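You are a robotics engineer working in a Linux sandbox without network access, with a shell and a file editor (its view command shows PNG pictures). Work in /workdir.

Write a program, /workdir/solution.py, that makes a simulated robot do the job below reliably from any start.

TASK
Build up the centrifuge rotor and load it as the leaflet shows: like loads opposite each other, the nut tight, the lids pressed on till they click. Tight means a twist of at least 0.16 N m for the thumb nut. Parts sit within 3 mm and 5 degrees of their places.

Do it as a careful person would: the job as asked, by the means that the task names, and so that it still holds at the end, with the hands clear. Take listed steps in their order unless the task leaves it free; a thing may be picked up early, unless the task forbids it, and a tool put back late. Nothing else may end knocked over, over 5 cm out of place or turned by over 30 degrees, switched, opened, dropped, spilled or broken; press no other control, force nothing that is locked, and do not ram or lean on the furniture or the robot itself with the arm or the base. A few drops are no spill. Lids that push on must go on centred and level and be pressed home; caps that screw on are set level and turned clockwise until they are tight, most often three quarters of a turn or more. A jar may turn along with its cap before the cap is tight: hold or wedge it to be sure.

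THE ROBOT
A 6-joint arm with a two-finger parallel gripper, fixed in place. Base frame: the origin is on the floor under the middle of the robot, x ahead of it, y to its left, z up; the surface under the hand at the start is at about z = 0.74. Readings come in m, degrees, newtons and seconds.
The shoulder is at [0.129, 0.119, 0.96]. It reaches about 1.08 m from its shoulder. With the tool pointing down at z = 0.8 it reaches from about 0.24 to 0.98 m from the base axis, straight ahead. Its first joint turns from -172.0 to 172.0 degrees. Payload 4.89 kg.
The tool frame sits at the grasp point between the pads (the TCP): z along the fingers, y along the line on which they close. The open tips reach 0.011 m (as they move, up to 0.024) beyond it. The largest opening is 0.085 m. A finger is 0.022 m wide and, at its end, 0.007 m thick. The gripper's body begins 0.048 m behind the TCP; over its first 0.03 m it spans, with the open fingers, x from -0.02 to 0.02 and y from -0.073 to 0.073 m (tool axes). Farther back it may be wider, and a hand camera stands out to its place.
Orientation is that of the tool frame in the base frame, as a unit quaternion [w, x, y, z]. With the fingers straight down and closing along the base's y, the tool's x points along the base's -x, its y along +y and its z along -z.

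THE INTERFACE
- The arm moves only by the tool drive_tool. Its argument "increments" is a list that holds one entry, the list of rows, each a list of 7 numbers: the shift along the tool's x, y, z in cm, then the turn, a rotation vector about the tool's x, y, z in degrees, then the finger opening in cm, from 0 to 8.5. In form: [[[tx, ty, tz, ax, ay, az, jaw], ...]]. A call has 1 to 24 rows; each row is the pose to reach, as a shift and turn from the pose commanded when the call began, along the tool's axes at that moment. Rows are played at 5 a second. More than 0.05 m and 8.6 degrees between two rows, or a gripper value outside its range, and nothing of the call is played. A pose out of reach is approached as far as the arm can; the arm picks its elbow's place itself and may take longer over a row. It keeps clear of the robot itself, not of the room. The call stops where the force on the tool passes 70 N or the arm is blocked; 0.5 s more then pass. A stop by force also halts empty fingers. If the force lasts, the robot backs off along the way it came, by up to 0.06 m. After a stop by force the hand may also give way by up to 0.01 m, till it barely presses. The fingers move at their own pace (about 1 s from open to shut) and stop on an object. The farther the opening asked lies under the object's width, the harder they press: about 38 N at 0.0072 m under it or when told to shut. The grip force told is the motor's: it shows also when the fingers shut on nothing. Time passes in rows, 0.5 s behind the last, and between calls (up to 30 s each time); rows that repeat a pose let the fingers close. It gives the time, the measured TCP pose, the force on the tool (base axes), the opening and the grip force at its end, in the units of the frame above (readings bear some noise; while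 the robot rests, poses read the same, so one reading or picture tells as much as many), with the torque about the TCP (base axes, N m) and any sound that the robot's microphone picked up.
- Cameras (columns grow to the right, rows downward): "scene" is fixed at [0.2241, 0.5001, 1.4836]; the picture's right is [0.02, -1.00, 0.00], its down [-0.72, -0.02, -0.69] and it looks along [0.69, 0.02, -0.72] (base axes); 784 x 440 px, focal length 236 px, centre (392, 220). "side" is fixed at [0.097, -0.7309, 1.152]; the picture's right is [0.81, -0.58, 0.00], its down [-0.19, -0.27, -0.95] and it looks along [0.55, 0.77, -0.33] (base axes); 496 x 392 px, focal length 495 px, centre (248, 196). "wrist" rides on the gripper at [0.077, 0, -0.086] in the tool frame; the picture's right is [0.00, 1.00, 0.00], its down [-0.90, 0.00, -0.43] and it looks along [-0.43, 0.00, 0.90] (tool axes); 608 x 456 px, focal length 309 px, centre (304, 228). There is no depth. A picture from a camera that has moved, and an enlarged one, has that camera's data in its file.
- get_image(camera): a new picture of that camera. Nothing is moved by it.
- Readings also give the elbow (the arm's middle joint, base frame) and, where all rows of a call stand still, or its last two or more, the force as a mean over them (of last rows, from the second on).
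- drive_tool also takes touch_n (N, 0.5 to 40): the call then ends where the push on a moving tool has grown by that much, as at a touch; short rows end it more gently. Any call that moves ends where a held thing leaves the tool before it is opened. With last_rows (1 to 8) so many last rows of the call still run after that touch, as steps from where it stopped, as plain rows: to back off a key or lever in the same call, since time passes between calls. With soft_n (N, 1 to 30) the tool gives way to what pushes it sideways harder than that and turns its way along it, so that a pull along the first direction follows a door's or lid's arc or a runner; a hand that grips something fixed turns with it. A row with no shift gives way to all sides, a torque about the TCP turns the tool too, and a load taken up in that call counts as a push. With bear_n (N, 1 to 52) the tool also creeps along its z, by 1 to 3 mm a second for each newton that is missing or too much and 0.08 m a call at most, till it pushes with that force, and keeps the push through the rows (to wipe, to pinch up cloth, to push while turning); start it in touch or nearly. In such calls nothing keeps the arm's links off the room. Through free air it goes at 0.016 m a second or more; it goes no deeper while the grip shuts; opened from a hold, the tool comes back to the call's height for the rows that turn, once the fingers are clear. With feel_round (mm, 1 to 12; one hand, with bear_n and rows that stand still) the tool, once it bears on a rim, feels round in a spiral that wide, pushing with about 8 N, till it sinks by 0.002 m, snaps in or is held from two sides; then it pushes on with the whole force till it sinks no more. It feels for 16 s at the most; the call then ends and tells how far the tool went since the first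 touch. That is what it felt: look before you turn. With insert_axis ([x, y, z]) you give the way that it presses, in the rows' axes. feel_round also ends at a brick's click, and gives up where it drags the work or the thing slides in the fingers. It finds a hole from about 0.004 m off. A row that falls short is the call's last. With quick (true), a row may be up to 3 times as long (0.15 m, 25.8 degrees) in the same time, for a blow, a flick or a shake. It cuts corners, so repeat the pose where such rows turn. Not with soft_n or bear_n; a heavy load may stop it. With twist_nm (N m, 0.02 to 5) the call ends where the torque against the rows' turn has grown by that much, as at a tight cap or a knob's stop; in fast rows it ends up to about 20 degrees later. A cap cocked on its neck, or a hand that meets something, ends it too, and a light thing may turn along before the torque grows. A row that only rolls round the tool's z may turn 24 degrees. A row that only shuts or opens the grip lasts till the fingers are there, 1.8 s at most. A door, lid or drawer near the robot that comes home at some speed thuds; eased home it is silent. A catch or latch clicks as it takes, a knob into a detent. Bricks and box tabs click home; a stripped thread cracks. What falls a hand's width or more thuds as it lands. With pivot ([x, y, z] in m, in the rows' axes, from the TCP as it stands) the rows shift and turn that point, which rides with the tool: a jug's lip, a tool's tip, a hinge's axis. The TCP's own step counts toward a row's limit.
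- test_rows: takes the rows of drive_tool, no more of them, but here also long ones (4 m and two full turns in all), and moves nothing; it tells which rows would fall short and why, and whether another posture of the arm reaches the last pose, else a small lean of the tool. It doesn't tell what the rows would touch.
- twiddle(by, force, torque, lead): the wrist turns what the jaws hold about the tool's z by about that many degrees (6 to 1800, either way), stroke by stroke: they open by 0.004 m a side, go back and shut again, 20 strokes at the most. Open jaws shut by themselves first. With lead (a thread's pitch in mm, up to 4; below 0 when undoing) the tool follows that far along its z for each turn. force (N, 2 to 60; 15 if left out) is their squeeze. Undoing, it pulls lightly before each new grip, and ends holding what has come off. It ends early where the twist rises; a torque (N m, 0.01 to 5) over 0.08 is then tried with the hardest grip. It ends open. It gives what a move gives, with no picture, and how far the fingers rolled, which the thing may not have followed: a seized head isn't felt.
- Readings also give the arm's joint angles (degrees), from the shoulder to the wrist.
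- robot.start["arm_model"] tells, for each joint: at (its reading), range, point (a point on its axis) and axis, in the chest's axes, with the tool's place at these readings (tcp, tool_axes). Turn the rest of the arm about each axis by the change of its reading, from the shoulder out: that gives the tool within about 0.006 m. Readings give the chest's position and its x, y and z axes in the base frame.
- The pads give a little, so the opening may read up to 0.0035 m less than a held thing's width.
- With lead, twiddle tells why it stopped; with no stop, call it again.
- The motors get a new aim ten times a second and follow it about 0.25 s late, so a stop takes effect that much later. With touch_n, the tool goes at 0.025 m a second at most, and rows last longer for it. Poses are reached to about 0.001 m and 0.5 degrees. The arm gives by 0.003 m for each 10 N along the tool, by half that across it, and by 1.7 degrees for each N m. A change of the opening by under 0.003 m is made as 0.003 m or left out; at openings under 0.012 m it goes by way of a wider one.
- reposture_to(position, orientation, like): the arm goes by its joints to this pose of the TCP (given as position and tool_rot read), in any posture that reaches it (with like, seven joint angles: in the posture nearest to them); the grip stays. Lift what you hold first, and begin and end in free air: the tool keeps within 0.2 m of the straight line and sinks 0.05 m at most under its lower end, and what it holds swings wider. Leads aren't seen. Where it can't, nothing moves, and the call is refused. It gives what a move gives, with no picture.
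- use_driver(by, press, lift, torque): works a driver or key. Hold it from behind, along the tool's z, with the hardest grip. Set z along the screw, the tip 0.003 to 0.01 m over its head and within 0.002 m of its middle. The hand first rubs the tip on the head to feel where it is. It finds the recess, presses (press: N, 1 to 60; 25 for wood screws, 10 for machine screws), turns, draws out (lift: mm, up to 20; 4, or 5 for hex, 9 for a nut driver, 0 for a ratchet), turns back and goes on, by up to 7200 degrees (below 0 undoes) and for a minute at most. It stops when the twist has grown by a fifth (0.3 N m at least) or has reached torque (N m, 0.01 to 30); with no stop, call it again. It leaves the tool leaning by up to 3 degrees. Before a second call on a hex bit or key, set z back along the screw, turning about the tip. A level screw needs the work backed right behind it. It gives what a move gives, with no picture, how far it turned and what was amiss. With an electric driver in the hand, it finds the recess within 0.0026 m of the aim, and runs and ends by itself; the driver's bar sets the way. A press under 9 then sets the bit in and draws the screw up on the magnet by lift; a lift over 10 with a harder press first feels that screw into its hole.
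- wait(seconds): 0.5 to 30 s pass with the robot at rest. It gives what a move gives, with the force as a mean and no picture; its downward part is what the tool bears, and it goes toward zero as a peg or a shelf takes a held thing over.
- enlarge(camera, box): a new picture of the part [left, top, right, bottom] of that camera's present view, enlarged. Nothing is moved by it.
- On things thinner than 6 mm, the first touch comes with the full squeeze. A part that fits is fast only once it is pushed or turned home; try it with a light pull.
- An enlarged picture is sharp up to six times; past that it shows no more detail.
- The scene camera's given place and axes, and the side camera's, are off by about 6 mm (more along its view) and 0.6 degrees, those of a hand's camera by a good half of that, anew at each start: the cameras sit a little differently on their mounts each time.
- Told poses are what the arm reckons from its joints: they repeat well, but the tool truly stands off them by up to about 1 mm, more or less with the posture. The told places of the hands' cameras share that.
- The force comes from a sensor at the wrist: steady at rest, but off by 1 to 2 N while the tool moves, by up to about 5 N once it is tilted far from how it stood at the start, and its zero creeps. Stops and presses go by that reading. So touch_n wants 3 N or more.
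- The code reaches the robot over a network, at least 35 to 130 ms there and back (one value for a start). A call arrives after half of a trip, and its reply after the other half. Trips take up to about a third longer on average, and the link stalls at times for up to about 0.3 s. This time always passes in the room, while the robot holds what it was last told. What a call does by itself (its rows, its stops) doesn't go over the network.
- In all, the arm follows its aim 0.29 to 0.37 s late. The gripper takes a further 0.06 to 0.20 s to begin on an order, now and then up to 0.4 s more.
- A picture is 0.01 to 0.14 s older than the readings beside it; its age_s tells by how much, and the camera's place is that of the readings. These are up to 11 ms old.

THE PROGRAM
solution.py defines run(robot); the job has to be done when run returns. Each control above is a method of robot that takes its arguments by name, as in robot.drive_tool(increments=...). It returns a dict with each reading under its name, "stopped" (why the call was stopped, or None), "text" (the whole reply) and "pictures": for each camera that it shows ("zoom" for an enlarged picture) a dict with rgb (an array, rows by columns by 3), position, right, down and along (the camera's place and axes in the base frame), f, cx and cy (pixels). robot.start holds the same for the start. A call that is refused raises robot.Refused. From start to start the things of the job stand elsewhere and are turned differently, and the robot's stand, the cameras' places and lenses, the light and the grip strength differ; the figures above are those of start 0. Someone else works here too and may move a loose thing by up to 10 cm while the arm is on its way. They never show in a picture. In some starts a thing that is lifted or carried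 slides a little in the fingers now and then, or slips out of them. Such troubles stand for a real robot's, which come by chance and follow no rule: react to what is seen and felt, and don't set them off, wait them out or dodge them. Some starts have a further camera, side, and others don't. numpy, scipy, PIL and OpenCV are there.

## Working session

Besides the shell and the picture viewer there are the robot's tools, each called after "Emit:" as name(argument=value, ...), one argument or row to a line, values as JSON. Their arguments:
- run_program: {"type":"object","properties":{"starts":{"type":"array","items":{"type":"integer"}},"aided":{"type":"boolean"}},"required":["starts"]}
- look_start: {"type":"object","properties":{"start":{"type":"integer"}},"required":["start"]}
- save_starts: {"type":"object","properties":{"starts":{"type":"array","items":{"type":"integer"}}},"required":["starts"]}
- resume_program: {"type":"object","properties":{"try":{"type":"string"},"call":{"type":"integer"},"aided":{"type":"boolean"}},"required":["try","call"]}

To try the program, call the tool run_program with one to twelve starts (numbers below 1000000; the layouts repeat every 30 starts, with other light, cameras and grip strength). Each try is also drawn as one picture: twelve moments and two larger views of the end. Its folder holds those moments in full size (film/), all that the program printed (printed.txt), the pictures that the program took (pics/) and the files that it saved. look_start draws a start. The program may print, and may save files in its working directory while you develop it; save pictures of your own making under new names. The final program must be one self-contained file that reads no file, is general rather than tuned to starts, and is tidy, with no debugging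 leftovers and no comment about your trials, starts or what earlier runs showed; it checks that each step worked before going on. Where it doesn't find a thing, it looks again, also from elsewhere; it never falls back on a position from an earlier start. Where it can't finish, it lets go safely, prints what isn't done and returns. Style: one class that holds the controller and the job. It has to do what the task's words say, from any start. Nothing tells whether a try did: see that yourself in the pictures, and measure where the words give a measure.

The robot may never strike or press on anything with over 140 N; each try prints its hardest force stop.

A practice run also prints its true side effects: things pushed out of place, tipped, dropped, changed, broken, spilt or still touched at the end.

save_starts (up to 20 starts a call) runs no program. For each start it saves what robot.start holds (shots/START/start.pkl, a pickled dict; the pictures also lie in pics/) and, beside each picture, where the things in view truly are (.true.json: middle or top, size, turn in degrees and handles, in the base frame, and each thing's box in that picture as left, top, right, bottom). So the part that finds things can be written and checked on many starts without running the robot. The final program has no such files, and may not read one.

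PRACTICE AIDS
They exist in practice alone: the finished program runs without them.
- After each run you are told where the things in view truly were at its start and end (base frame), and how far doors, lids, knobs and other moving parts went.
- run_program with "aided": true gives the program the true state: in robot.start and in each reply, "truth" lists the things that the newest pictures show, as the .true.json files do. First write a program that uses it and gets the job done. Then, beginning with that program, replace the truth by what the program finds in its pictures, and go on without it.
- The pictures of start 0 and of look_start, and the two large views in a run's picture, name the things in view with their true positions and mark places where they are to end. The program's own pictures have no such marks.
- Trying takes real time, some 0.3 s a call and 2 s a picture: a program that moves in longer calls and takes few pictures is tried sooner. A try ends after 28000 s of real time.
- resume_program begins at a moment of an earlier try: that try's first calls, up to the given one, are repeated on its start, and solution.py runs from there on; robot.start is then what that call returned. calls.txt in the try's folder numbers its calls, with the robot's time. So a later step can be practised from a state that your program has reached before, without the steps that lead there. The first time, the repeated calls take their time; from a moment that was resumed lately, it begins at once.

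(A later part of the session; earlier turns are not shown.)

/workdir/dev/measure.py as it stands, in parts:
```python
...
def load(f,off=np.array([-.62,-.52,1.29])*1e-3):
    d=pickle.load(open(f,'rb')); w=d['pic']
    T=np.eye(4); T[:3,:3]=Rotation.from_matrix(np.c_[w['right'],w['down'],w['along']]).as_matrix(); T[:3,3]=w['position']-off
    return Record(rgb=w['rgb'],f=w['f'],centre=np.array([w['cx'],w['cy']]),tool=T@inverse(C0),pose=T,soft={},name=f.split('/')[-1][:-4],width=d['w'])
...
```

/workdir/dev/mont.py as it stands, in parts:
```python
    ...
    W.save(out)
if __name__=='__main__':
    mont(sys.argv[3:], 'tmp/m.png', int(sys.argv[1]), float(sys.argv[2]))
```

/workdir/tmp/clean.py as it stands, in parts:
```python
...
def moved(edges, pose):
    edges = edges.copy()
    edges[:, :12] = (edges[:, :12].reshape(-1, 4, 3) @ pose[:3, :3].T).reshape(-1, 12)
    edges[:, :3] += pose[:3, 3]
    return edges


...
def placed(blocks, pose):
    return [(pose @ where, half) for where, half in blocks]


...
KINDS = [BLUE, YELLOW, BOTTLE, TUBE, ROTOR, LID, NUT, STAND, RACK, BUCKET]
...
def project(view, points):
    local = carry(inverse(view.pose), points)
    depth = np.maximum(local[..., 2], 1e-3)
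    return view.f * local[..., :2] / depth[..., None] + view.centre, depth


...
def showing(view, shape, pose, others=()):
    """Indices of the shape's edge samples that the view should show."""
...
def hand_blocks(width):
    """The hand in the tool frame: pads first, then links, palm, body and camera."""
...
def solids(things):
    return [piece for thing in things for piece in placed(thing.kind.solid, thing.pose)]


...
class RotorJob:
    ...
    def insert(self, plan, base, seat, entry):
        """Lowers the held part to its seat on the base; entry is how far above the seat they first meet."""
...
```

View /workdir/runs/012_start2/film.png

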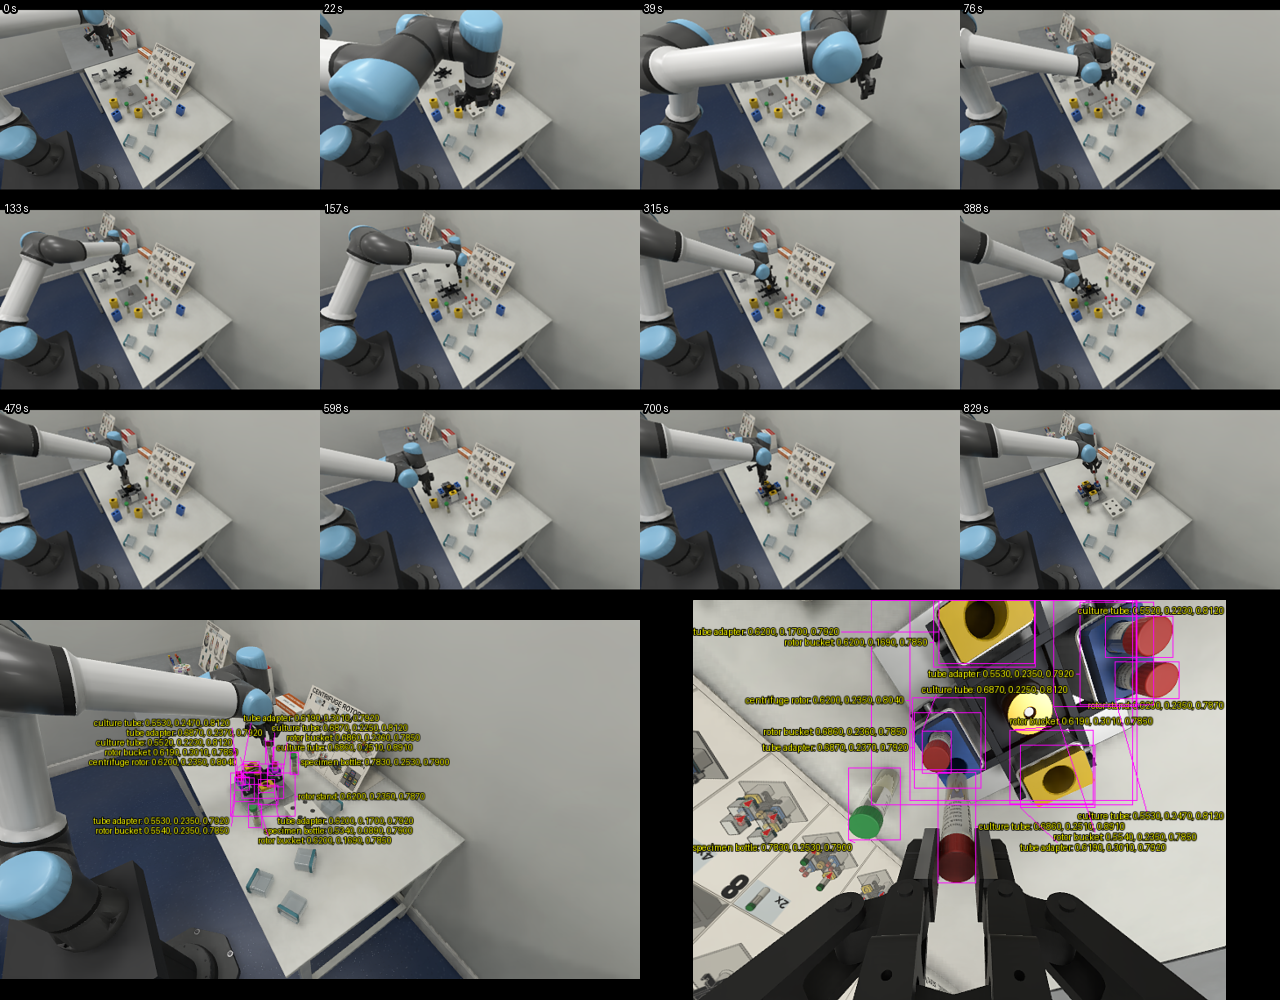

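```bash
cd /workdir && grep -v "close_in -> \|unseen" runs/012_start2/log.txt | cut -c1-200 | grep -v "\. drive_tool.*[0-9]  $" | tail -n +40 | head -140
```

```text
 577  145    measure_grip -> q0 0.83 best 0.83 (-0.0 0.0 -0.1|0.1 0.3 -0.0) foot [ 0.3 -0.1 -0.1] #18
 587  148     . drive_tool {'touch_n': 6} z 90.7 [-0.4, 0.8, 0.2] [-0.16, -0.09, 0.01] 0.04 stopped in row 6: the force on the tool changed by as much as was aske 
 592  151   confirm -> bucket True q0.86 n332 [553.7 235.7 10.9|90.0 t0.3] (0.2 -0.1 0.1|-0.1 -0.1 -0.1) #19
 592  151  put -> seat err (0.4 -0.9 0.0|-0.5 0.0 0.2)
 592  151  put ======== bucket clock 389.7
 593  152   plan -> cost 1.3 (hold 1.0 w40 take 0.1 o58 lean 0 leave 0.2 o48 lean 0) [455.1 571.4 -0.0|169.6 t0.0]
 601  156    confirm -> bucket True q0.78 n345 [455.3 571.1 -0.3|-10.8 t0.0] (0.5 -0.1 -0.3|-0.0 -0.0 -0.2) #23
 610  160   take -> width 40.0
 617  162    confirm -> rotor True q0.75 n598 [618.8 234.9 45.3|89.5 t0.3] (-0.1 0.1 0.3|0.2 -0.0 -0.3) #24
 619  163    measure_grip -> q0 0.80 best 0.80 (0.1 -0.2 0.3|-0.0 0.0 -0.0) foot [ 0.2 -0.2  0.3] #25
 629  167    measure_grip -> q0 0.80 best 0.80 (-0.0 0.0 -0.0|-0.0 0.2 -0.0) foot [ 0.2  0.  -0. ] #26
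 641  170     . drive_tool {'touch_n': 6} z 91.7 [-0.4, -0.3, 1.7] [0.0, -0.08, 0.0] 0.04 stopped in row 6: the force on the tool changed by as much as was aske 
 645  173   confirm -> bucket True q0.84 n338 [684.6 233.9 11.3|89.4 t0.3] (0.3 0.2 -0.0|-0.0 -0.1 -0.0) #27
 645  173  put -> seat err (-0.5 0.1 0.6|-0.0 0.1 -0.2)
 645  173  put ======== bucket clock 424.4
 646  174   plan -> cost 1.1 (hold 1.0 w40 take 0.1 o58 lean 0 leave 0.0 o48 lean 0) [539.5 584.4 -0.0|90.0 t0.0]
 652  178    confirm -> bucket True q0.73 n363 [539.6 584.3 -0.7|89.6 t0.1] (0.2 0.0 -0.7|0.1 0.0 -0.2) #29
 660  182   take -> width 40.0
 668  184    confirm -> rotor True q0.73 n565 [618.8 235.0 45.3|89.7 t0.2] (0.1 0.0 0.0|-0.3 -0.1 0.2) #30
 669  185    measure_grip -> q0 0.83 best 0.83 (0.8 -0.2 -0.0|-0.0 -0.0 0.1) foot [ 0.8 -0.2 -0. ] #31
 679  189    measure_grip -> q0 0.81 best 0.81 (-0.0 -0.0 -0.1|-0.0 0.2 -0.0) foot [ 0.2  0.  -0.1] #32
 690  192     . drive_tool {'touch_n': 6} z 91.0 [-0.2, 0.1, 1.4] [0.0, 0.0, 0.0] 0.04 stopped in row 6: the force on the tool changed by as much as was aske 
 695  195   confirm -> bucket True q0.79 n336 [618.6 169.1 11.3|-0.4 t0.1] (0.1 0.0 0.2|0.0 -0.1 0.1) #33
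 695  195  put -> seat err (0.1 0.0 0.4|-0.1 -0.0 -0.1)
 695  195  put ======== bucket clock 458.3
 696  196   plan -> cost 1.1 (hold 1.0 w40 take 0.0 o58 lean 0 leave 0.0 o48 lean 0) [479.8 452.2 -0.0|11.7 t0.0]
 702  200    confirm -> bucket True q0.79 n364 [480.2 452.3 -0.5|11.6 t0.2] (0.4 0.2 -0.5|0.2 -0.0 -0.2) #35
 710  204   take -> width 40.0
 715  206    confirm -> rotor True q0.71 n529 [619.0 234.9 45.3|89.6 t0.1] (-0.2 -0.2 -0.0|-0.1 0.1 -0.1) #36
 716  207    measure_grip -> q0 0.83 best 0.83 (-0.0 -0.2 0.6|0.0 -0.0 0.1) foot [-0.1 -0.3  0.6] #37
 725  211    measure_grip -> q0 0.82 best 0.82 (0.0 0.0 -0.1|-0.0 0.2 0.0) foot [ 0.3  0.  -0.1] #38
 735  214     . drive_tool {'touch_n': 6} z 92.1 [-0.3, 0.2, 0.1] [-0.06, 0.01, 0.01] 0.04 stopped in row 6: the force on the tool changed by as much as was aske 
 740  217   confirm -> bucket True q0.77 n346 [619.5 301.0 11.7|-0.2 t0.3] (-0.4 0.2 0.2|0.3 -0.1 0.0) #39
 740  217  put -> seat err (0.1 -0.0 0.6|0.2 0.1 0.1)
 740  217  put ======== blue adapter clock 490.7
 743  218   plan -> cost 0.6 (hold 0.0 w33 take 0.1 o51 lean 0 leave 0.5 o41 lean 0) [828.0 -119.7 0.0|104.3 t0.0]
 749  222    confirm -> blue adapter True q0.86 n285 [828.0 -120.4 -0.4|-75.7 t0.1] (-0.3 -0.2 -0.4|0.0 0.1 0.1) #42
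 757  226   take -> width 33.3
 769  229    confirm -> bucket True q0.80 n326 [553.3 236.1 11.2|89.6 t0.6] (0.4 0.4 0.3|-0.3 -0.1 -0.4) #43
 770  230    measure_grip -> q0 0.79 best 0.79 (-0.2 -0.2 -0.2|-0.0 -0.5 -0.3) foot [-0.8 -0.2 -0.2] #44
 779  234    measure_grip -> q0 0.77 best 0.77 (-0.2 0.0 0.2|-0.0 -0.1 -0.0) foot [-0.3  0.   0.2] #45
 791  237     . drive_tool {'touch_n': 6} z 102.9 [-0.6, 0.7, 1.2] [0.0, -0.09, 0.0] 0.0328 stopped in row 6: the force on the tool changed by as much as was aske 
 796  240   confirm -> blue adapter True q0.89 n200 [552.8 235.7 15.0|89.7 t0.0] (-0.1 0.2 0.0|-0.4 -0.1 0.1) #46
 796  240  put -> seat err (-0.4 0.5 0.2|0.6 0.1 0.1)
 796  240  put ======== blue adapter clock 527.7
 797  241   plan -> cost 0.5 (hold 0.0 w33 take 0.0 o51 lean 0 leave 0.5 o41 lean 0) [447.9 77.4 0.0|10.9 t0.0]
 808  245    confirm -> blue adapter True q0.89 n286 [447.6 76.9 -0.8|10.9 t0.1] (0.2 0.0 -0.8|0.1 0.0 0.1) #50
 820  249   take -> width 33.3
 828  251    confirm -> bucket True q0.80 n326 [684.8 233.7 11.3|89.2 t0.3] (-0.2 -0.1 -0.0|0.0 -0.0 -0.2) #51
 829  252    measure_grip -> q0 0.78 best 0.78 (-0.7 -0.2 0.1|0.0 -0.3 0.1) foot [-1.1 -0.2  0.1] #52
 842  256    measure_grip -> q0 0.74 best 0.74 (-0.2 0.0 0.2|0.0 -0.1 -0.0) foot [-0.3 -0.   0.2] #53
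 857  259     . drive_tool {'touch_n': 6} z 103.4 [-0.5, 0.1, 1.2] [-0.08, -0.04, 0.01] 0.0328 stopped in row 6: the force on the tool changed by as much as was aske 
 861  262   confirm -> blue adapter True q0.83 n202 [684.9 233.4 15.3|89.6 t0.3] (-0.0 -0.1 0.1|-0.2 0.0 0.1) #54
 861  262  put -> seat err (-0.3 -0.2 0.4|-0.6 0.0 0.5)
 861  262  put ======== yellow adapter clock 561.2
 863  263   plan -> cost 0.4 (hold 0.0 w33 take 0.0 o51 lean 0 leave 0.4 o41 lean 0) [578.1 16.7 0.0|139.7 t0.0]
 871  267    confirm -> yellow adapter True q0.89 n252 [578.2 16.2 -0.7|-39.9 t0.1] (0.3 0.0 -0.7|0.1 0.0 0.0) #59
 879  271   take -> width 32.8
 883  273    confirm -> bucket True q0.77 n326 [618.4 169.5 11.3|-0.7 t0.2] (-0.2 0.4 0.1|0.1 0.0 -0.3) #60
 884  274    measure_grip -> q0 0.75 best 0.76 (-0.0 -0.3 -0.4|-0.4 0.3 -0.0) foot [ 0.3  0.2 -0.4] #61
 892  278    measure_grip -> q0 0.75 best 0.76 (-0.3 0.1 0.2|0.2 0.2 0.0) foot [-0.  -0.2  0.2] #62
 903  281     . drive_tool {'touch_n': 6} z 102.8 [-0.8, 0.5, 1.4] [-0.05, -0.06, 0.01] 0.0328 stopped in row 6: the force on the tool changed by as much as was aske 
 908  284   confirm -> yellow adapter True q0.88 n168 [618.5 169.5 15.2|-0.8 t0.1] (0.3 0.4 0.2|-0.1 -0.1 0.3) #63
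 908  284  put -> seat err (0.1 0.1 0.3|-0.3 0.1 -0.1)
 908  284  put ======== yellow adapter clock 595.0
 909  285   plan -> cost 0.4 (hold 0.0 w33 take 0.0 o51 lean 0 leave 0.4 o41 lean 0) [473.8 192.3 0.0|157.4 t0.0]
 915  289    confirm -> yellow adapter True q0.91 n255 [474.0 192.3 -0.7|-22.7 t0.1] (0.2 -0.1 -0.7|0.1 0.0 0.1) #65
 923  293   take -> width 32.8
 929  295    confirm -> bucket True q0.53 n326 [620.3 300.7 11.8|-0.4 t0.3] (0.7 -0.3 0.1|-0.0 -0.1 -0.2) #66
 930  296    measure_grip -> q0 0.80 best 0.80 (0.2 -0.2 -0.5|0.1 0.2 -0.1) foot [ 0.4 -0.3 -0.5] #67
 940  300    measure_grip -> q0 0.77 best 0.77 (-0.1 0.0 0.1|0.0 0.0 -0.1) foot [-0.1 -0.   0.1] #68
 951  303     . drive_tool {'touch_n': 6} z 102.8 [-1.3, -0.7, 0.7] [0.08, -0.21, 0.01] 0.0328 stopped in row 6: the force on the tool changed by as much as was aske 
 957  306   confirm -> yellow adapter True q0.86 n168 [619.2 300.0 15.3|-0.7 t0.2] (-0.4 -0.2 0.0|0.2 -0.2 -0.1) #69
 957  306  put -> seat err (-1.1 -0.6 -0.0|-0.1 0.3 -0.3)
 957  306  put ======== tube clock 626.1
 959  307   plan -> cost 0.0 (hold 0.0 w18 take 0.0 o36 lean 0 leave 0.0 o26 lean 0) [663.0 10.1 5.0|-19.3 t0.0]
 966  311    confirm -> tube True q0.60 n119 [662.9 8.9 5.9|46.6 t0.7] (-0.9 -0.2 0.9|-0.4 0.5 -3.1) #74
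 975  315   take -> width 18.0
 980  317    confirm -> blue adapter True q0.93 n184 [552.8 235.7 15.3|89.4 t0.1] (0.1 -0.0 0.3|-0.0 -0.1 -0.3) #75
 982  318    measure_grip -> q0 0.38 best 0.54 (3.0 -0.2 -2.9|-0.6 -1.1 -0.0) foot [ 1.2  0.8 -2.9] #76
 989  322    measure_grip -> q0 0.32 best 0.44 (0.7 -0.0 -0.7|0.1 0.7 0.0) foot [ 1.8 -0.1 -0.7] #77
 999  324     . drive_tool {'touch_n': 8} z 132.0 [-0.6, -0.6, 1.0] [0.06, 0.0, 0.01] 0.018 stopped in row 17: the force on the tool changed by as much as was ask 
1001  325     . drive_tool {'touch_n': 6} z 131.8 [-0.8, -0.3, 0.0] [0.03, -0.05, 0.0] 0.018 stopped in row 4: the force on the tool changed by as much as was aske 
1008  329    measure_grip -> q0 0.39 best 0.43 (0.5 0.1 9.1|0.1 -1.3 -0.0) foot [-1.4 -0.1  9.1] #78
1028  335   confirm -> tube False q0.29 n97 [552.2 222.5 17.6|89.2 t0.3] (-0.1 0.2 -0.1|-0.1 -0.0 -0.0) #79
1030  336   plan -> cost 2.0 (hold 0.0 w18 take 1.0 o36 lean 14 leave 1.0 o26 lean 14) [552.4 222.6 17.6|89.2 t0.3]
1033  338    confirm -> tube True q0.37 n77 [553.3 222.4 17.6|90.6 t0.3] (-0.2 -0.9 -0.0|-0.0 -0.0 1.4) #81
1035  340    confirm -> tube True q0.33 n77 [557.6 222.3 17.7|90.1 t2.5] (-0.2 -4.3 0.1|-2.4 -0.1 -0.6) #83
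1045  344   take -> width 18.0
1050  346    confirm -> blue adapter True q0.93 n184 [554.0 235.3 15.3|89.3 t0.1] (-0.4 -1.2 0.1|0.0 0.0 -0.1) #84
1052  347    measure_grip -> q0 0.41 best 0.41 (2.1 -0.1 -2.0|-0.3 1.5 -0.1) foot [ 4.5  0.4 -1.4] #85
1061  351    measure_grip -> q0 0.35 best 0.35 (0.5 -0.0 -1.3|0.2 -2.0 0.0) foot [-2.6 -0.3 -2. ] #86
1078  354     . drive_tool {'touch_n': 6} z 125.9 [0.1, 0.3, 0.4] [0.02, 0.06, 0.01] 0.018 stopped in row 6: the force on the tool changed by as much as was aske 
1084  357   confirm -> tube True q0.37 n77 [550.9 222.7 21.8|89.1 t0.3] (0.1 3.0 0.4|0.1 0.1 0.0) #87
1084  357  put -> seat err (-0.2 2.9 0.6|0.3 0.0 -0.2)
1084  357  put ======== tube clock 699.9
1085  358   plan -> cost 0.1 (hold 0.0 w18 take 0.0 o36 lean 0 leave 0.1 o26 lean 0) [714.9 10.1 5.0|8.0 t0.0]
1092  362    confirm -> tube True q0.69 n120 [715.4 9.8 5.9|35.2 t0.3] (0.4 -0.1 0.9|-0.3 -0.1 -3.4) #92
1100  366   take -> width 18.5
1107  368    confirm -> blue adapter True q0.79 n125 [552.1 235.1 15.6|91.2 t0.1] (-0.3 1.8 0.2|-0.1 0.0 1.9) #93
1108  369    measure_grip -> q0 0.48 best 0.50 (1.4 -0.3 -1.1|0.0 -0.1 -0.1) foot [ 1.2 -0.4 -1.1] #94
1116  373    measure_grip -> q0 0.53 best 0.55 (-0.2 -0.1 0.3|0.4 -0.1 -0.0) foot [-0.4 -0.6  0.3] #95
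1129  376     . drive_tool {'touch_n': 6} z 130.8 [0.1, -0.7, 1.8] [0.18, 0.02, 0.01] 0.0185 stopped in row 6: the force on the tool changed by as much as was aske 
1135  379   confirm -> tube True q0.64 n99 [551.9 246.9 22.9|151.5 t0.2] (-0.4 0.3 0.2|-0.1 0.1 0.3) #96
1135  379  put -> seat err (-0.7 -0.0 1.5|0.3 -0.0 60.3)
1135  379  put ======== tube clock 733.7
1136  380   plan -> cost 0.0 (hold 0.0 w18 take 0.0 o36 lean 0 leave 0.0 o26 lean 0) [715.0 59.7 5.0|1.0 t0.0]
1140  382    confirm -> lid True q0.38 n260 [817.3 4.4 23.6|-77.5 t87.4] (-0.2 -0.0 -0.3|-0.0 0.3 -0.0) #99
1143  384    confirm -> tube True q0.70 n119 [716.4 60.7 5.8|86.7 t1.1] (0.9 -0.9 0.8|-1.0 -0.6 1.4) #101
1153  388   take -> width 18.5
1159  390    confirm -> blue adapter True q0.96 n184 [685.2 233.7 15.3|89.9 t0.2] (0.3 -0.3 0.0|0.1 0.0 0.3) #102
1160  391    measure_grip -> q0 0.48 best 0.50 (0.9 -0.2 -1.2|0.6 0.4 -0.1) foot [ 1.6 -1.2 -1.2] #103
1169  395    measure_grip -> q0 0.46 best 0.49 (-0.5 -0.0 0.5|0.3 -1.1 0.0) foot [-2.3 -0.5  0.5] #104
1187  398     . drive_tool {'touch_n': 6} z 131.5 [-0.3, -0.3, 0.3] [-0.01, 0.0, 0.01] 0.0185 stopped in row 6: the force on the tool changed by as much as was aske 
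1192  401   confirm -> tube True q0.65 n101 [684.7 220.7 23.4|89.2 t0.3] (0.1 1.5 0.2|0.1 0.1 -0.8) #105
1192  401  put -> seat err (-0.5 0.5 2.2|0.1 0.3 -0.7)
1192  401  put ======== tube clock 764.8
1194  402   plan -> cost 0.1 (hold 0.0 w18 take 0.0 o36 lean 0 leave 0.1 o26 lean 0) [663.2 59.7 5.0|-26.9 t0.0]
1200  406    confirm -> tube True q0.67 n119 [663.5 61.0 5.9|92.1 t0.9] (1.2 -0.2 0.9|-0.5 -0.7 0.4) #108
1210  410   take -> width 18.5
1219  412    confirm -> blue adapter True q0.93 n128 [685.1 234.0 15.2|90.1 t0.2] (0.3 0.1 -0.1|0.1 0.1 0.2) #109
1220  413    measure_grip -> q0 0.46 best 0.48 (0.1 -0.2 -1.5|0.8 -0.4 0.1) foot [-0.6 -1.4 -1.5] #110
1231  417    measure_grip -> q0 0.49 best 0.53 (-0.5 0.0 0.3|-0.7 -3.3 -0.0) foot [-5.7  1.2  0.2] #111
1236  419     . drive_tool {'touch_n': 8} z 197.5 [-0.4, -0.1, 1.7] [0.03, 0.02, 0.0] 0.0185 stopped in row 3: the force on the tool changed by as much as was aske 
1240  420     . drive_tool {'touch_n': 6} z 197.5 [-0.3, -0.3, 1.4] [0.06, 0.06, 0.01] 0.0185 stopped in row 3: the force on the tool changed by as much as was aske 
1246  424    measure_grip -> q0 0.39 best 0.44 (-0.1 -0.1 0.3|0.5 5.3 0.0) foot [ 8.3 -0.9  0.5] #112
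1262  426     . drive_tool {'touch_n': 8} z 147.7 [-0.8, -0.5, 2.1] [-0.02, -0.01, 0.0] 0.0185 stopped in row 16: the force on the tool changed by as much as was ask 
1267  427     . drive_tool {'touch_n': 6} z 147.6 [-1.0, -0.1, 1.9] [-0.05, -0.05, 0.01] 0.0185 stopped in row 4: the force on the tool changed by as much as was aske 
1278  431    measure_grip -> q0 0.50 best 0.60 (-0.2 0.1 0.2|-0.2 1.6 -0.0) foot [2.3 0.3 0.2] #113
1293  433     . drive_tool {'touch_n': 8} z 148.0 [-0.9, -1.1, 1.5] [0.08, -0.11, 0.0] 0.0185 stopped in row 16: the force on the tool changed by as much as was ask 
1298  434     . drive_tool {'touch_n': 6} z 147.9 [-0.6, -0.8, 1.7] [0.0, -0.08, 0.01] 0.0185 stopped in row 5: the force on the tool changed by as much as was aske 
1309  438    measure_grip -> q0 0.50 best 0.50 (0.1 -0.0 -0.1|0.0 -0.8 -0.0) foot [-1.2 -0.  -0. ] #114
1322  440     . drive_tool {'touch_n': 8} z 147.4 [-2.1, -0.4, 1.9] [-0.08, -0.01, 0.01] 0.0185 stopped in row 16: the force on the tool changed by as much as was ask 
1328  441     . drive_tool {'touch_n': 6} z 147.5 [-0.8, -0.4, 1.3] [0.02, 0.01, 0.0] 0.0185 stopped in row 4: the force on the tool changed by as much as was aske 
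1338  445    measure_grip -> q0 0.45 best 0.51 (-0.1 -0.0 0.1|-0.3 2.9 0.0) foot [ 4.4  0.5 -0.1] #115
1344  447     . drive_tool {'touch_n': 8} z 197.3 [-0.7, -0.5, 1.1] [0.06, -0.13, 0.0] 0.0185 stopped in row 4: the force on the tool changed by as much as was aske 
1347  448     . drive_tool {'touch_n': 6} z 197.2 [-0.4, 0.3, 1.9] [-0.1, -0.07, 0.0] 0.0185 stopped in row 3: the force on the tool changed by as much as was aske 
1349  449    !! insert the tube does not go in
1349  449  Traceback (most recent call last):
  File "solution.py", line 1367, in run
```

```bash
cd /workdir && grep -v "close_in -> \|unseen" runs/012_start11/log.txt | cut -c1-200 | grep -v "\. drive_tool.*[0-9]  $" | head -100; grep "survey ->" runs/012_start11/log.txt; grep "search ->" runs/012_start11/log.txt | head -3;  grep "search ->" runs/012_start0/log.txt
```

```text
   0    0  cpus 2 workdir True /workdir/runs/012_start11
   0    0  survey 
 133   69   calibrate -> [ 75.08  -1.95 -88.09] (-2.2 1.2 -0.2|0.1 0.0 -0.2)
 204   69  survey -> blu[425.7 -134.2 0.0|139.4 t0.0] blu[357.2 -227.8 0.0|171.5 t0.0] yel[389.5 116.8 0.0|140.3 t0.0] yel[377.9 -39.3 0.0|96.1 t0.0] bot[675.8 -357.1 -0.0|-9.8 t0.0] bot[800.3 -157.4 
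 204   69  put ======== rotor clock 89.0
 221   70   plan -> cost 0.0 (hold 0.0 w32 take 0.0 o43 lean 0 leave 0.0 o40 lean 0) [650.5 532.6 -0.0|10.8 t0.0]
 230   74    confirm -> rotor False q0.04 n695 [650.2 532.5 0.0|100.9 t0.4] (-0.1 0.2 0.0|-0.3 0.2 0.1) #1
 230   74    search [0.651 0.533 0.74 ]
 243   83     confirm -> rotor False q0.01 n2085 [650.7 533.0 -0.0|100.8 t0.0] (0.4 -0.3 0.0|0.0 0.0 -0.1) #2
 245   83    search -> blu[425.7 -134.2 0.0|139.4 t0.0] blu[357.2 -227.8 0.0|171.5 t0.0] yel[389.5 116.8 0.0|140.3 t0.0] yel[377.9 -39.3 0.0|96.1 t0.0] bot[675.8 -357.1 -0.0|-9.8 t0.0] bot[800.3 -157.
 245   83    !! take the part is not where it was
 247   84   plan -> cost 0.0 (hold 0.0 w32 take 0.0 o43 lean 0 leave 0.0 o40 lean 0) [741.3 539.0 -0.0|15.7 t0.0]
 255   88    confirm -> rotor True q0.69 n701 [741.5 539.2 -0.7|105.7 t0.0] (0.3 -0.1 -0.7|0.0 0.0 -0.0) #9
 263   92   take -> width 32.0
 273   95    confirm -> stand True q0.64 n305 [544.4 129.0 -0.7|83.7 t0.2] (-0.1 -0.1 -0.7|-0.1 -0.2 0.8) #10
 275   96    measure_grip -> q0 0.75 best 0.75 (-0.3 0.1 0.1|0.2 0.2 -0.0) foot [-0.1 -0.   0.1] #11
 284  100    measure_grip -> q0 0.74 best 0.74 (-0.0 0.0 -0.0|0.0 -0.0 -0.0) foot [-0.  0. -0.] #12
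 292  103     . drive_tool {'touch_n': 6} z 88.5 [-0.2, 0.3, -2.1] [-0.12, 0.0, 0.0] 0.032 stopped in row 6: the force on the tool changed by as much as was aske 
 296  106   confirm -> rotor True q0.72 n667 [544.8 128.9 45.1|83.8 t0.0] (0.1 -0.1 -0.3|0.1 0.1 0.1) #13
 296  106  put -> seat err (0.1 -0.5 -0.2|0.1 0.2 0.0)
 296  106  put ======== nut clock 174.5
 297  107   plan -> cost 0.0 (hold 0.0 w30 take 0.0 o48 lean 0 leave 0.0 o38 lean 0) [454.8 296.5 -0.0|-0.2 t0.0]
 304  111    confirm -> nut True q0.92 n138 [454.7 296.2 -0.4|140.9 t0.2] (-0.1 -0.0 -0.4|0.2 0.0 -4.2) #17
 311  115   take -> width 29.5
 317  117    confirm -> rotor True q0.75 n671 [544.5 128.9 45.1|83.8 t0.0] (-0.1 0.3 -0.1|0.0 0.0 0.0) #18
 319  118    measure_grip -> q0 0.94 best 0.94 (0.4 0.1 -0.4|0.0 -0.2 0.0) foot [ 0.4  0.1 -0.4] #19
 327  122    measure_grip -> q0 0.00 best 0.00 (-0.0 0.0 -0.0|0.0 -0.0 0.0) foot [-0.  0. -0.] #20
 333  125     . drive_tool {'touch_n': 6} z 117.1 [-0.3, 0.6, 1.0] [-0.13, 0.05, 0.04] 0.0295 stopped in row 5: the force on the tool changed by as much as was aske 
 338  128   confirm -> nut True q0.93 n140 [544.1 128.7 89.4|83.5 t0.2] (-0.2 0.1 0.1|0.1 0.0 -0.1) #21
 338  128  put -> seat err (-0.2 0.3 -0.7|-0.1 0.1 -0.3)
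 434  132   . twiddle {'by': 1800, 'force': 15, 'torque': 0.3, 'lead': 1.5} z 115.2 [-0.1, 0.2, 0.8] [-0.04, -0.02, 0.01] 0.0445  {'fingers rolled': 1070.0}
 527  133   . twiddle {'by': 1800, 'force': 15, 'torque': 0.3, 'lead': 1.5} z 114.0 [-0.4, 0.8, 0.5] [-0.11, -0.08, 0.0] 0.0425  {'fingers rolled': 900.0}
 580  134   . twiddle {'by': 1800, 'force': 15, 'torque': 0.3, 'lead': 1.5} z 113.6 [-0.1, 0.1, -0.1] [-0.04, -0.02, 0.0] 0.0425 the twist at the wrist rose to the torque asked for {'fingers rolled': 
 585  136   . drive_tool {'twist_nm': 0.3} z 113.6 [-0.3, 0.4, 0.7] [-0.07, -0.04, 0.1] 0.0281 stopped in row 1: the torque grew by the amount asked; the commanded p 
 590  139   confirm -> nut True q0.88 n138 [544.2 128.9 81.9|0.0 t0.1] (-0.3 0.1 0.8|-0.1 -0.0 0.0) #22
 590  139  put ======== bucket clock 378.3
 592  140   plan -> cost 1.2 (hold 1.0 w40 take 0.0 o58 lean 0 leave 0.2 o48 lean 0) [451.8 383.5 -0.0|57.8 t0.0]
 599  144    confirm -> bucket True q0.58 n347 [452.2 383.9 -2.0|57.8 t0.1] (0.6 -0.0 -2.0|-0.0 0.1 -0.1) #24
 608  148   take -> width 40.0
 614  150    confirm -> rotor True q0.74 n579 [544.4 128.9 45.0|83.7 t0.1] (0.1 0.1 -0.1|-0.1 0.0 -0.1) #25
 615  151    measure_grip -> q0 0.81 best 0.81 (0.6 0.1 -1.2|0.2 -0.2 -0.1) foot [ 0.4 -0.2 -1.2] #26
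 625  155    measure_grip -> q0 0.79 best 0.79 (-0.0 0.0 -0.1|0.1 0.3 -0.0) foot [ 0.3 -0.1 -0.1] #27
 635  158     . drive_tool {'touch_n': 6} z 89.3 [-0.4, 0.5, 1.2] [-0.17, -0.02, -0.01] 0.04 stopped in row 6: the force on the tool changed by as much as was aske 
 640  161   confirm -> bucket True q0.84 n328 [479.0 136.3 10.7|83.7 t0.2] (0.1 -0.0 0.2|0.2 -0.0 -0.1) #28
 640  161  put -> seat err (0.1 -0.2 0.1|0.1 -0.2 0.0)
 640  161  put ======== bucket clock 410.6
 641  162   plan -> cost 1.3 (hold 1.0 w40 take 0.1 o58 lean 0 leave 0.2 o48 lean 0) [452.9 551.3 -0.0|89.9 t0.0]
 647  166    confirm -> bucket True q0.75 n359 [452.6 551.4 -0.8|90.1 t0.0] (0.2 0.2 -0.8|-0.0 0.0 0.1) #30
 655  170   take -> width 40.0
 658  171     . drive_tool {} z 227.2 [-0.1, 0.5, 0.0] [-0.12, -0.05, 0.0] 0.0 stopped in row 10: the held thing left the tool; the commanded pose is {'heard': 'thud'}
 658  171     !! travel the part slipped out of the fingers
 659  172   plan -> cost 1.2 (hold 1.0 w40 take 0.0 o58 lean 0 leave 0.2 o48 lean 0) [374.9 260.3 -0.0|28.5 t0.0]
 666  176    confirm -> bucket True q0.84 n359 [375.1 260.0 -0.6|27.7 t0.1] (0.4 0.1 -0.6|-0.0 -0.0 0.0) #32
 675  180    . drive_tool {} z 119.3 [0.1, 0.4, -0.4] [-0.07, 0.0, 0.0] 0.0272 stopped in row 3: the held thing left the tool; the commanded pose is  
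 675  180    !! take the part slipped out of the fingers
 676  181   plan -> cost 1.3 (hold 1.0 w40 take 0.1 o58 lean 0 leave 0.2 o48 lean 0) [621.1 353.6 -0.0|84.3 t0.0]
 682  185    confirm -> bucket True q0.74 n345 [620.8 353.4 -1.2|84.1 t0.1] (-0.0 0.4 -1.2|0.1 0.1 -0.1) #34
 690  189   take -> width 40.0
 695  191    confirm -> rotor True q0.73 n555 [544.7 128.9 45.0|83.7 t0.1] (0.0 -0.3 -0.0|0.0 -0.0 0.0) #35
 696  192    measure_grip -> q0 0.81 best 0.81 (-0.1 0.1 -0.4|0.1 0.1 -0.0) foot [ 0.  -0.1 -0.4] #36
 704  196    measure_grip -> q0 0.75 best 0.75 (0.0 0.0 -0.1|-0.0 0.3 -0.0) foot [ 0.4  0.  -0.1] #37
 714  199     . drive_tool {'touch_n': 6} z 90.6 [-0.7, 1.1, 1.4] [-0.23, -0.02, 0.0] 0.04 stopped in row 5: the force on the tool changed by as much as was aske 
 719  202   confirm -> bucket True q0.83 n346 [610.5 121.9 11.1|83.5 t0.2] (0.4 -0.3 0.1|-0.3 -0.1 -0.1) #38
 719  202  put -> seat err (0.2 -0.1 0.4|-0.2 0.1 -0.2)
 719  202  put ======== bucket clock 471.7
 719  202   search [0.611 0.121 0.886]
 738  212   search -> blu[425.8 -134.2 0.0|139.5 t0.0] blu[357.2 -227.8 0.0|171.5 t0.0] yel[389.6 116.8 -0.0|140.6 t0.0] yel[377.9 -39.3 0.0|95.2 t0.0] bot[675.8 -357.1 -0.0|-9.8 t0.0] bot[800.1 -157.
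 738  212   plan -> none
 739  212   plan -> none
 750  212   plan -> none
 753  212   plan -> none
 770  213   plan -> cost 2.4 (hold 2.0 w58 take 0.4 o76 lean 0 leave 0.0 o72 lean 0) [388.7 229.7 20.0|23.3 t90.0]
 777  217    confirm -> bucket True q0.71 n348 [388.1 230.2 19.4|-157.0 t89.9] (-0.3 0.6 -0.4|0.1 -0.0 0.0) #50
 787  221   take -> width 58.0
 793  223    measure_grip -> q0 0.00 best 0.00 (-0.0 0.0 -0.0|0.0 -0.0 -0.0) foot [-0.  0. -0.] #51
 799  225     . drive_tool {'touch_n': 4} z 40.6 [-0.9, 1.6, 0.4] [-0.28, -0.17, 0.0] 0.058 stopped in row 11: the force on the tool changed by as much as was ask 
 803  228    confirm -> bucket True q0.43 n349 [485.0 515.3 24.3|136.8 t89.5] (-0.5 4.7 -1.8|-0.3 0.1 0.3) #52
 803  228   plan -> none
 809  229   plan -> cost 8.0 (hold 2.0 w58 take 2.0 o76 lean 30 leave 4.0 o72 lean 59) [485.0 515.3 24.3|136.8 t89.5]
 813  231    confirm -> bucket False q0.33 n354 [484.5 514.2 24.3|136.7 t89.5] (-0.4 -0.0 1.2|0.0 0.2 0.0) #53
 813  231    search [0.485 0.515 0.764]
 824  240     confirm -> bucket True q0.35 n585 [484.9 516.5 24.3|137.3 t89.5] (0.9 0.0 -0.7|-0.0 -0.5 -0.0) #56
 824  240    search -> blu[425.8 -134.2 0.0|139.5 t0.0] blu[357.2 -227.8 0.0|171.5 t0.0] yel[389.4 116.6 -0.0|140.2 t0.0] yel[377.9 -39.3 0.0|95.2 t0.0] bot[675.8 -357.1 -0.0|-9.8 t0.0] bot[800.1 -157
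 824  240    !! take things are not where they were
 825  240   plan -> none
 831  241   plan -> cost 8.0 (hold 2.0 w58 take 2.0 o76 lean 30 leave 4.0 o72 lean 59) [484.9 516.5 24.3|137.3 t89.5]
 836  243    confirm -> bucket False q0.27 n354 [483.6 515.9 24.3|138.1 t89.5] (0.6 -0.0 1.3|-0.0 -0.8 -0.0) #57
 836  243    search [0.485 0.516 0.764]
 848  252     confirm -> bucket True q0.42 n613 [485.5 516.8 24.3|137.2 t89.5] (-0.2 0.0 -0.7|0.0 0.1 0.0) #60
 848  252    search -> blu[425.8 -134.2 0.0|139.5 t0.0] blu[357.2 -227.8 0.0|171.5 t0.0] yel[389.5 116.3 -0.0|140.1 t0.0] yel[377.9 -39.3 0.0|95.2 t0.0] bot[675.8 -357.1 -0.0|-9.8 t0.0] bot[800.1 -157
 848  252    !! take things are not where they were
 848  252   plan -> none
 855  253   plan -> cost 8.0 (hold 2.0 w58 take 2.0 o76 lean 30 leave 4.0 o72 lean 59) [485.5 516.8 24.3|137.2 t89.5]
 859  255    confirm -> bucket False q0.29 n354 [484.9 516.4 24.3|137.3 t89.5] (0.2 -0.0 0.7|-0.0 -0.1 -0.0) #61
 859  255    search [0.486 0.517 0.764]
 872  264     confirm -> bucket True q0.44 n616 [485.7 516.9 24.3|137.1 t89.5] (-0.1 0.0 -0.2|0.0 0.1 0.0) #64
 872  264    search -> blu[425.8 -134.2 0.0|139.5 t0.0] blu[357.2 -227.8 0.0|171.5 t0.0] yel[389.4 116.5 -0.0|140.1 t0.0] yel[377.9 -39.3 0.0|95.2 t0.0] bot[675.8 -357.1 -0.0|-9.8 t0.0] bot[800.1 -157
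 872  264    !! take things are not where they were
 872  264   plan -> none
 879  265   plan -> cost 8.0 (hold 2.0 w58 take 2.0 o76 lean 30 leave 4.0 o72 lean 59) [485.7 516.9 24.3|137.1 t89.5]
 204   69  survey -> blu[425.7 -134.2 0.0|139.4 t0.0] blu[357.2 -227.8 0.0|171.5 t0.0] yel[389.5 116.8 0.0|140.3 t0.0] yel[377.9 -39.3 0.0|96.1 t0.0] bot[675.8 -357.1 -0.0|-9.8 t0.0] bot[800.3 -157.4 -0.0|5.4 t0.0] tub[580.8 -68.8 5.0|14.0 t0.0] tub[530.3 -57.0 5.0|-0.4 t0.0] tub[569.5 -117.4 5.0|13.7 t0.0] tub[519.1 -105.8 5.0|-0.3 t0.0] rot[650.5 532.6 -0.0|10.8 t0.0] lid[454.7 -333.6 23.6|52.3 t87.4] lid[669.9 -236.0 23.6|9.0 t87.4] lid[340.7 -107.6 23.6|-7.4 t87.4] nut[454.8 296.2 -0.0|-1.8 t0.0] sta[544.5 129.0 -0.0|84.1 t0.0] rac[544.3 -111.8 0.0|-103.0 t0.0] buc[452.3 384.3 -0.0|60.8 t0.0] buc[374.9 261.1 -0.0|30.2 t0.0] buc[620.8 353.8 0.0|84.2 t0.0] buc[452.7 551.7 -0.0|92.8 t0.0] lid[454.6 -333.7 23.6|52.4 t87.4] missing []
 245   83    search -> blu[425.7 -134.2 0.0|139.4 t0.0] blu[357.2 -227.8 0.0|171.5 t0.0] yel[389.5 116.8 0.0|140.3 t0.0] yel[377.9 -39.3 0.0|96.1 t0.0] bot[675.8 -357.1 -0.0|-9.8 t0.0] bot[800.3 -157.4 -0.0|5.4 t0.0] tub[580.8 -68.8 5.0|14.0 t0.0] tub[530.3 -57.0 5.0|-0.4 t0.0] tub[569.5 -117.4 5.0|13.7 t0.0] tub[519.1 -105.8 5.0|-0.3 t0.0] lid[454.7 -333.6 23.6|52.3 t87.4] lid[669.9 -236.0 23.6|9.0 t87.4] lid[340.7 -107.6 23.6|-7.4 t87.4] nut[454.8 296.5 -0.0|-0.2 t0.0] sta[544.3 129.1 -0.0|83.0 t0.0] rac[544.3 -111.8 0.0|-103.0 t0.0] buc[451.8 383.7 -0.0|58.2 t0.0] buc[374.9 261.1 -0.0|30.2 t0.0] buc[621.1 353.6 -0.0|84.3 t0.0] buc[452.9 551.3 -0.0|89.9 t0.0] lid[454.6 -333.7 23.6|52.4 t87.4] rot[741.3 539.0 -0.0|15.7 t0.0] missing []
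 738  212   search -> blu[425.8 -134.2 0.0|139.5 t0.0] blu[357.2 -227.8 0.0|171.5 t0.0] yel[389.6 116.8 -0.0|140.6 t0.0] yel[377.9 -39.3 0.0|95.2 t0.0] bot[675.8 -357.1 -0.0|-9.8 t0.0] bot[800.1 -157.2 -0.0|2.9 t0.0] tub[581.0 -68.9 5.0|26.8 t0.0] tub[530.3 -57.0 5.0|-0.4 t0.0] tub[569.6 -117.6 5.0|20.1 t0.0] tub[519.1 -105.8 5.0|-0.3 t0.0] lid[454.7 -333.6 23.6|52.3 t87.4] lid[669.9 -236.0 23.6|9.0 t87.4] lid[341.1 -106.8 23.6|-7.1 t87.4] sta[543.6 128.8 -0.7|83.5 t0.2] rac[544.4 -111.8 0.0|-102.9 t0.0] lid[454.6 -333.7 23.6|52.4 t87.4] buc[610.4 121.5 66.3|83.4 t0.0] buc[388.7 229.7 20.0|23.3 t90.0] missing []
 824  240    search -> blu[425.8 -134.2 0.0|139.5 t0.0] blu[357.2 -227.8 0.0|171.5 t0.0] yel[389.4 116.6 -0.0|140.2 t0.0] yel[377.9 -39.3 0.0|95.2 t0.0] bot[675.8 -357.1 -0.0|-9.8 t0.0] bot[800.1 -157.2 -0.0|2.9 t0.0] tub[581.0 -68.9 5.0|26.8 t0.0] tub[530.3 -57.0 5.0|-0.4 t0.0] tub[569.6 -117.6 5.0|20.1 t0.0] tub[519.1 -105.8 5.0|-0.3 t0.0] lid[454.7 -333.6 23.6|52.3 t87.4] lid[669.9 -236.0 23.6|9.0 t87.4] lid[341.1 -106.8 23.6|-7.1 t87.4] sta[545.0 128.8 -0.7|83.4 t0.2] rac[544.4 -111.8 0.0|-102.9 t0.0] lid[454.6 -333.7 23.6|52.4 t87.4] buc[610.4 121.5 66.3|83.4 t0.0] buc[484.9 516.5 24.3|137.3 t89.5] missing []
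 713  192    search -> blu[452.3 -57.7 0.0|128.3 t0.0] blu[763.0 127.6 0.0|168.7 t0.0] yel[845.7 -176.9 -0.0|89.5 t0.0] yel[777.3 235.9 0.0|159.1 t0.0] bot[468.9 -320.0 -0.0|1.6 t0.0] bot[586.3 -52.4 0.0|-3.9 t0.0] tub[655.1 -31.7 5.0|25.1 t0.0] tub[703.0 -85.6 5.0|8.0 t0.0] tub[706.9 -35.9 5.0|-10.5 t0.0] tub[651.0 -81.6 5.0|-10.8 t0.0] lid[618.0 -218.6 23.6|95.9 t87.4] lid[418.3 -199.4 23.6|76.9 t87.4] lid[577.9 -202.2 23.6|-124.1 t87.4] lid[728.7 -287.2 23.6|-3.2 t87.4] sta[588.5 176.3 -0.6|28.7 t0.1] rac[677.2 -83.8 0.0|-94.5 t0.0] buc[783.4 441.3 -0.0|127.8 t0.0] buc[783.6 441.3 66.3|127.8 t0.0] missing []
```

```bash
cd /workdir && ls runs/012_start2 runs/012_start2/pics | head -30; ls runs/012_start2/pics | wc -l; du -sh runs/012_start2; df -h /workdir | tail -1; cat dev/mont.py; head -5 runs/012_start2/calls.txt | cut -c1-200
cat > dev/ov.py <<'E'
"""ov.py RUN fit# ... : overlay montage of recorded fits -> tmp/m.png"""
import sys, pickle, glob, cv2, numpy as np
sys.path.insert(0, '/workdir/tmp')
from clean import *
KIND = {k.name: k for k in KINDS}
class Run:
    def __init__(s, name):
        s.dir = glob.glob('/workdir/runs/%s' % name)[0]
        s.rec = pickle.load(open(s.dir + '/rec.pkl', 'rb'))
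        s.files = [f for f in sorted(glob.glob(s.dir + '/pics/*.png'), key=lambda f: int(f.split('/')[-1].split('_')[0])) if not f.split('/')[-1].startswith('000_')]
        s.meta = {v['n']: v for v in s.rec['views']}
        s.mount = s.rec['views'][-1]['mount']
    def view(s, n):
        m = s.meta[n]; rgb = cv2.imread(s.files[n])[..., ::-1].copy()
        return Record(n=n, rgb=rgb, f=m['f'], centre=m['centre'], tool=m['tool'], pose=m['tool'] @ s.mount, width=m['width'],
                      hand=placed(hand_blocks(m['width'])[:-3], m['tool']), made={}, white=m['white'])
    def fit(s, i):
        f = s.rec['fits'][i]
        return KIND[f['kind']], f['pose'], [s.view(n) for n in f['views']], [Record(kind=KIND[k], pose=p, base=None) for k, p in f['others']]
def draw(view, kind, pose, hiders=(), img=None, col=(255, 0, 255)):
    img = view.rgb.copy() if img is None else img
    e = moved(kind.edges[showing(view, kind, pose, view.hand + list(hiders))], pose)
    for p in project(view, e[:, :3])[0]:
        cv2.circle(img, tuple(int(v) for v in (p - .5) * 16), 14, col, -1, cv2.LINE_AA, 4)
    return img
def montage(imgs, cols=3, size=(608, 456), out='/workdir/tmp/m.png'):
    imgs = [cv2.resize(i, size, interpolation=cv2.INTER_AREA) for i in imgs]
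    cols = min(cols, len(imgs))
    while len(imgs) % cols: imgs.append(imgs[0] * 0)
    cv2.imwrite(out, np.vstack([np.hstack(imgs[i:i + cols]) for i in range(0, len(imgs), cols)])[..., ::-1])
def label(img, t):
    cv2.putText(img, t, (5, 22), 0, .7, (0, 0, 0), 4); cv2.putText(img, t, (5, 22), 0, .7, (255, 255, 0), 1); return img
if __name__ == '__main__':
    r = Run(sys.argv[1]); imgs = []
    for a in sys.argv[2:]:
        if a[0] == 'v':
            imgs.append(label(r.view(int(a[1:])).rgb, a)); continue
        kind, pose, views, others = r.fit(int(a))
        for v in views[:3]: imgs.append(label(draw(v, kind, pose, solids(others)), '#%s v%d' % (a, v.n)))
    montage(imgs, 2 if len(imgs) == 4 else 3)
E
python dev/ov.py 012_start2 74 76 77 79 110 111
```

```text
runs/012_start2:
calls.txt
film
film.png
log.txt
pics
printed.txt
rec.pkl
solution.py

runs/012_start2/pics:
000_scene.json
000_scene.png
000_side.json
000_side.png
000_wrist.json
000_wrist.png
003_wrist.json
003_wrist.png
006_wrist.json
006_wrist.png
008_wrist.json
008_wrist.png
010_wrist.json
010_wrist.png
013_wrist.json
013_wrist.png
015_wrist.json
015_wrist.png
017_wrist.json
260
55M	runs/012_start2
/dev/vda        252G  2.0G   80G   3% /
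import sys
from PIL import Image, ImageDraw
def mont(files, out, cols=2, scale=1.0):
    ims=[Image.open(f).convert('RGB') for f in files]
    ims=[i.resize((int(i.width*scale),int(i.height*scale)),Image.LANCZOS) for i in ims]
    w=max(i.width for i in ims); h=max(i.height for i in ims)
    W=Image.new('RGB',(w*cols,h*((len(ims)+cols-1)//cols)))
    for k,i in enumerate(ims):
        ImageDraw.Draw(i).text((3,3),files[k].split('/')[-1],fill=(255,0,255))
        W.paste(i,((k%cols)*w,(k//cols)*h))
    W.save(out)
if __name__=='__main__':
    mont(sys.argv[3:], 'tmp/m.png', int(sys.argv[1]), float(sys.argv[2]))
1 1.2 s drive_tool
2 3.7 s drive_tool
3 3.9 s get_image
4 5.2 s drive_tool
5 5.3 s get_image
```

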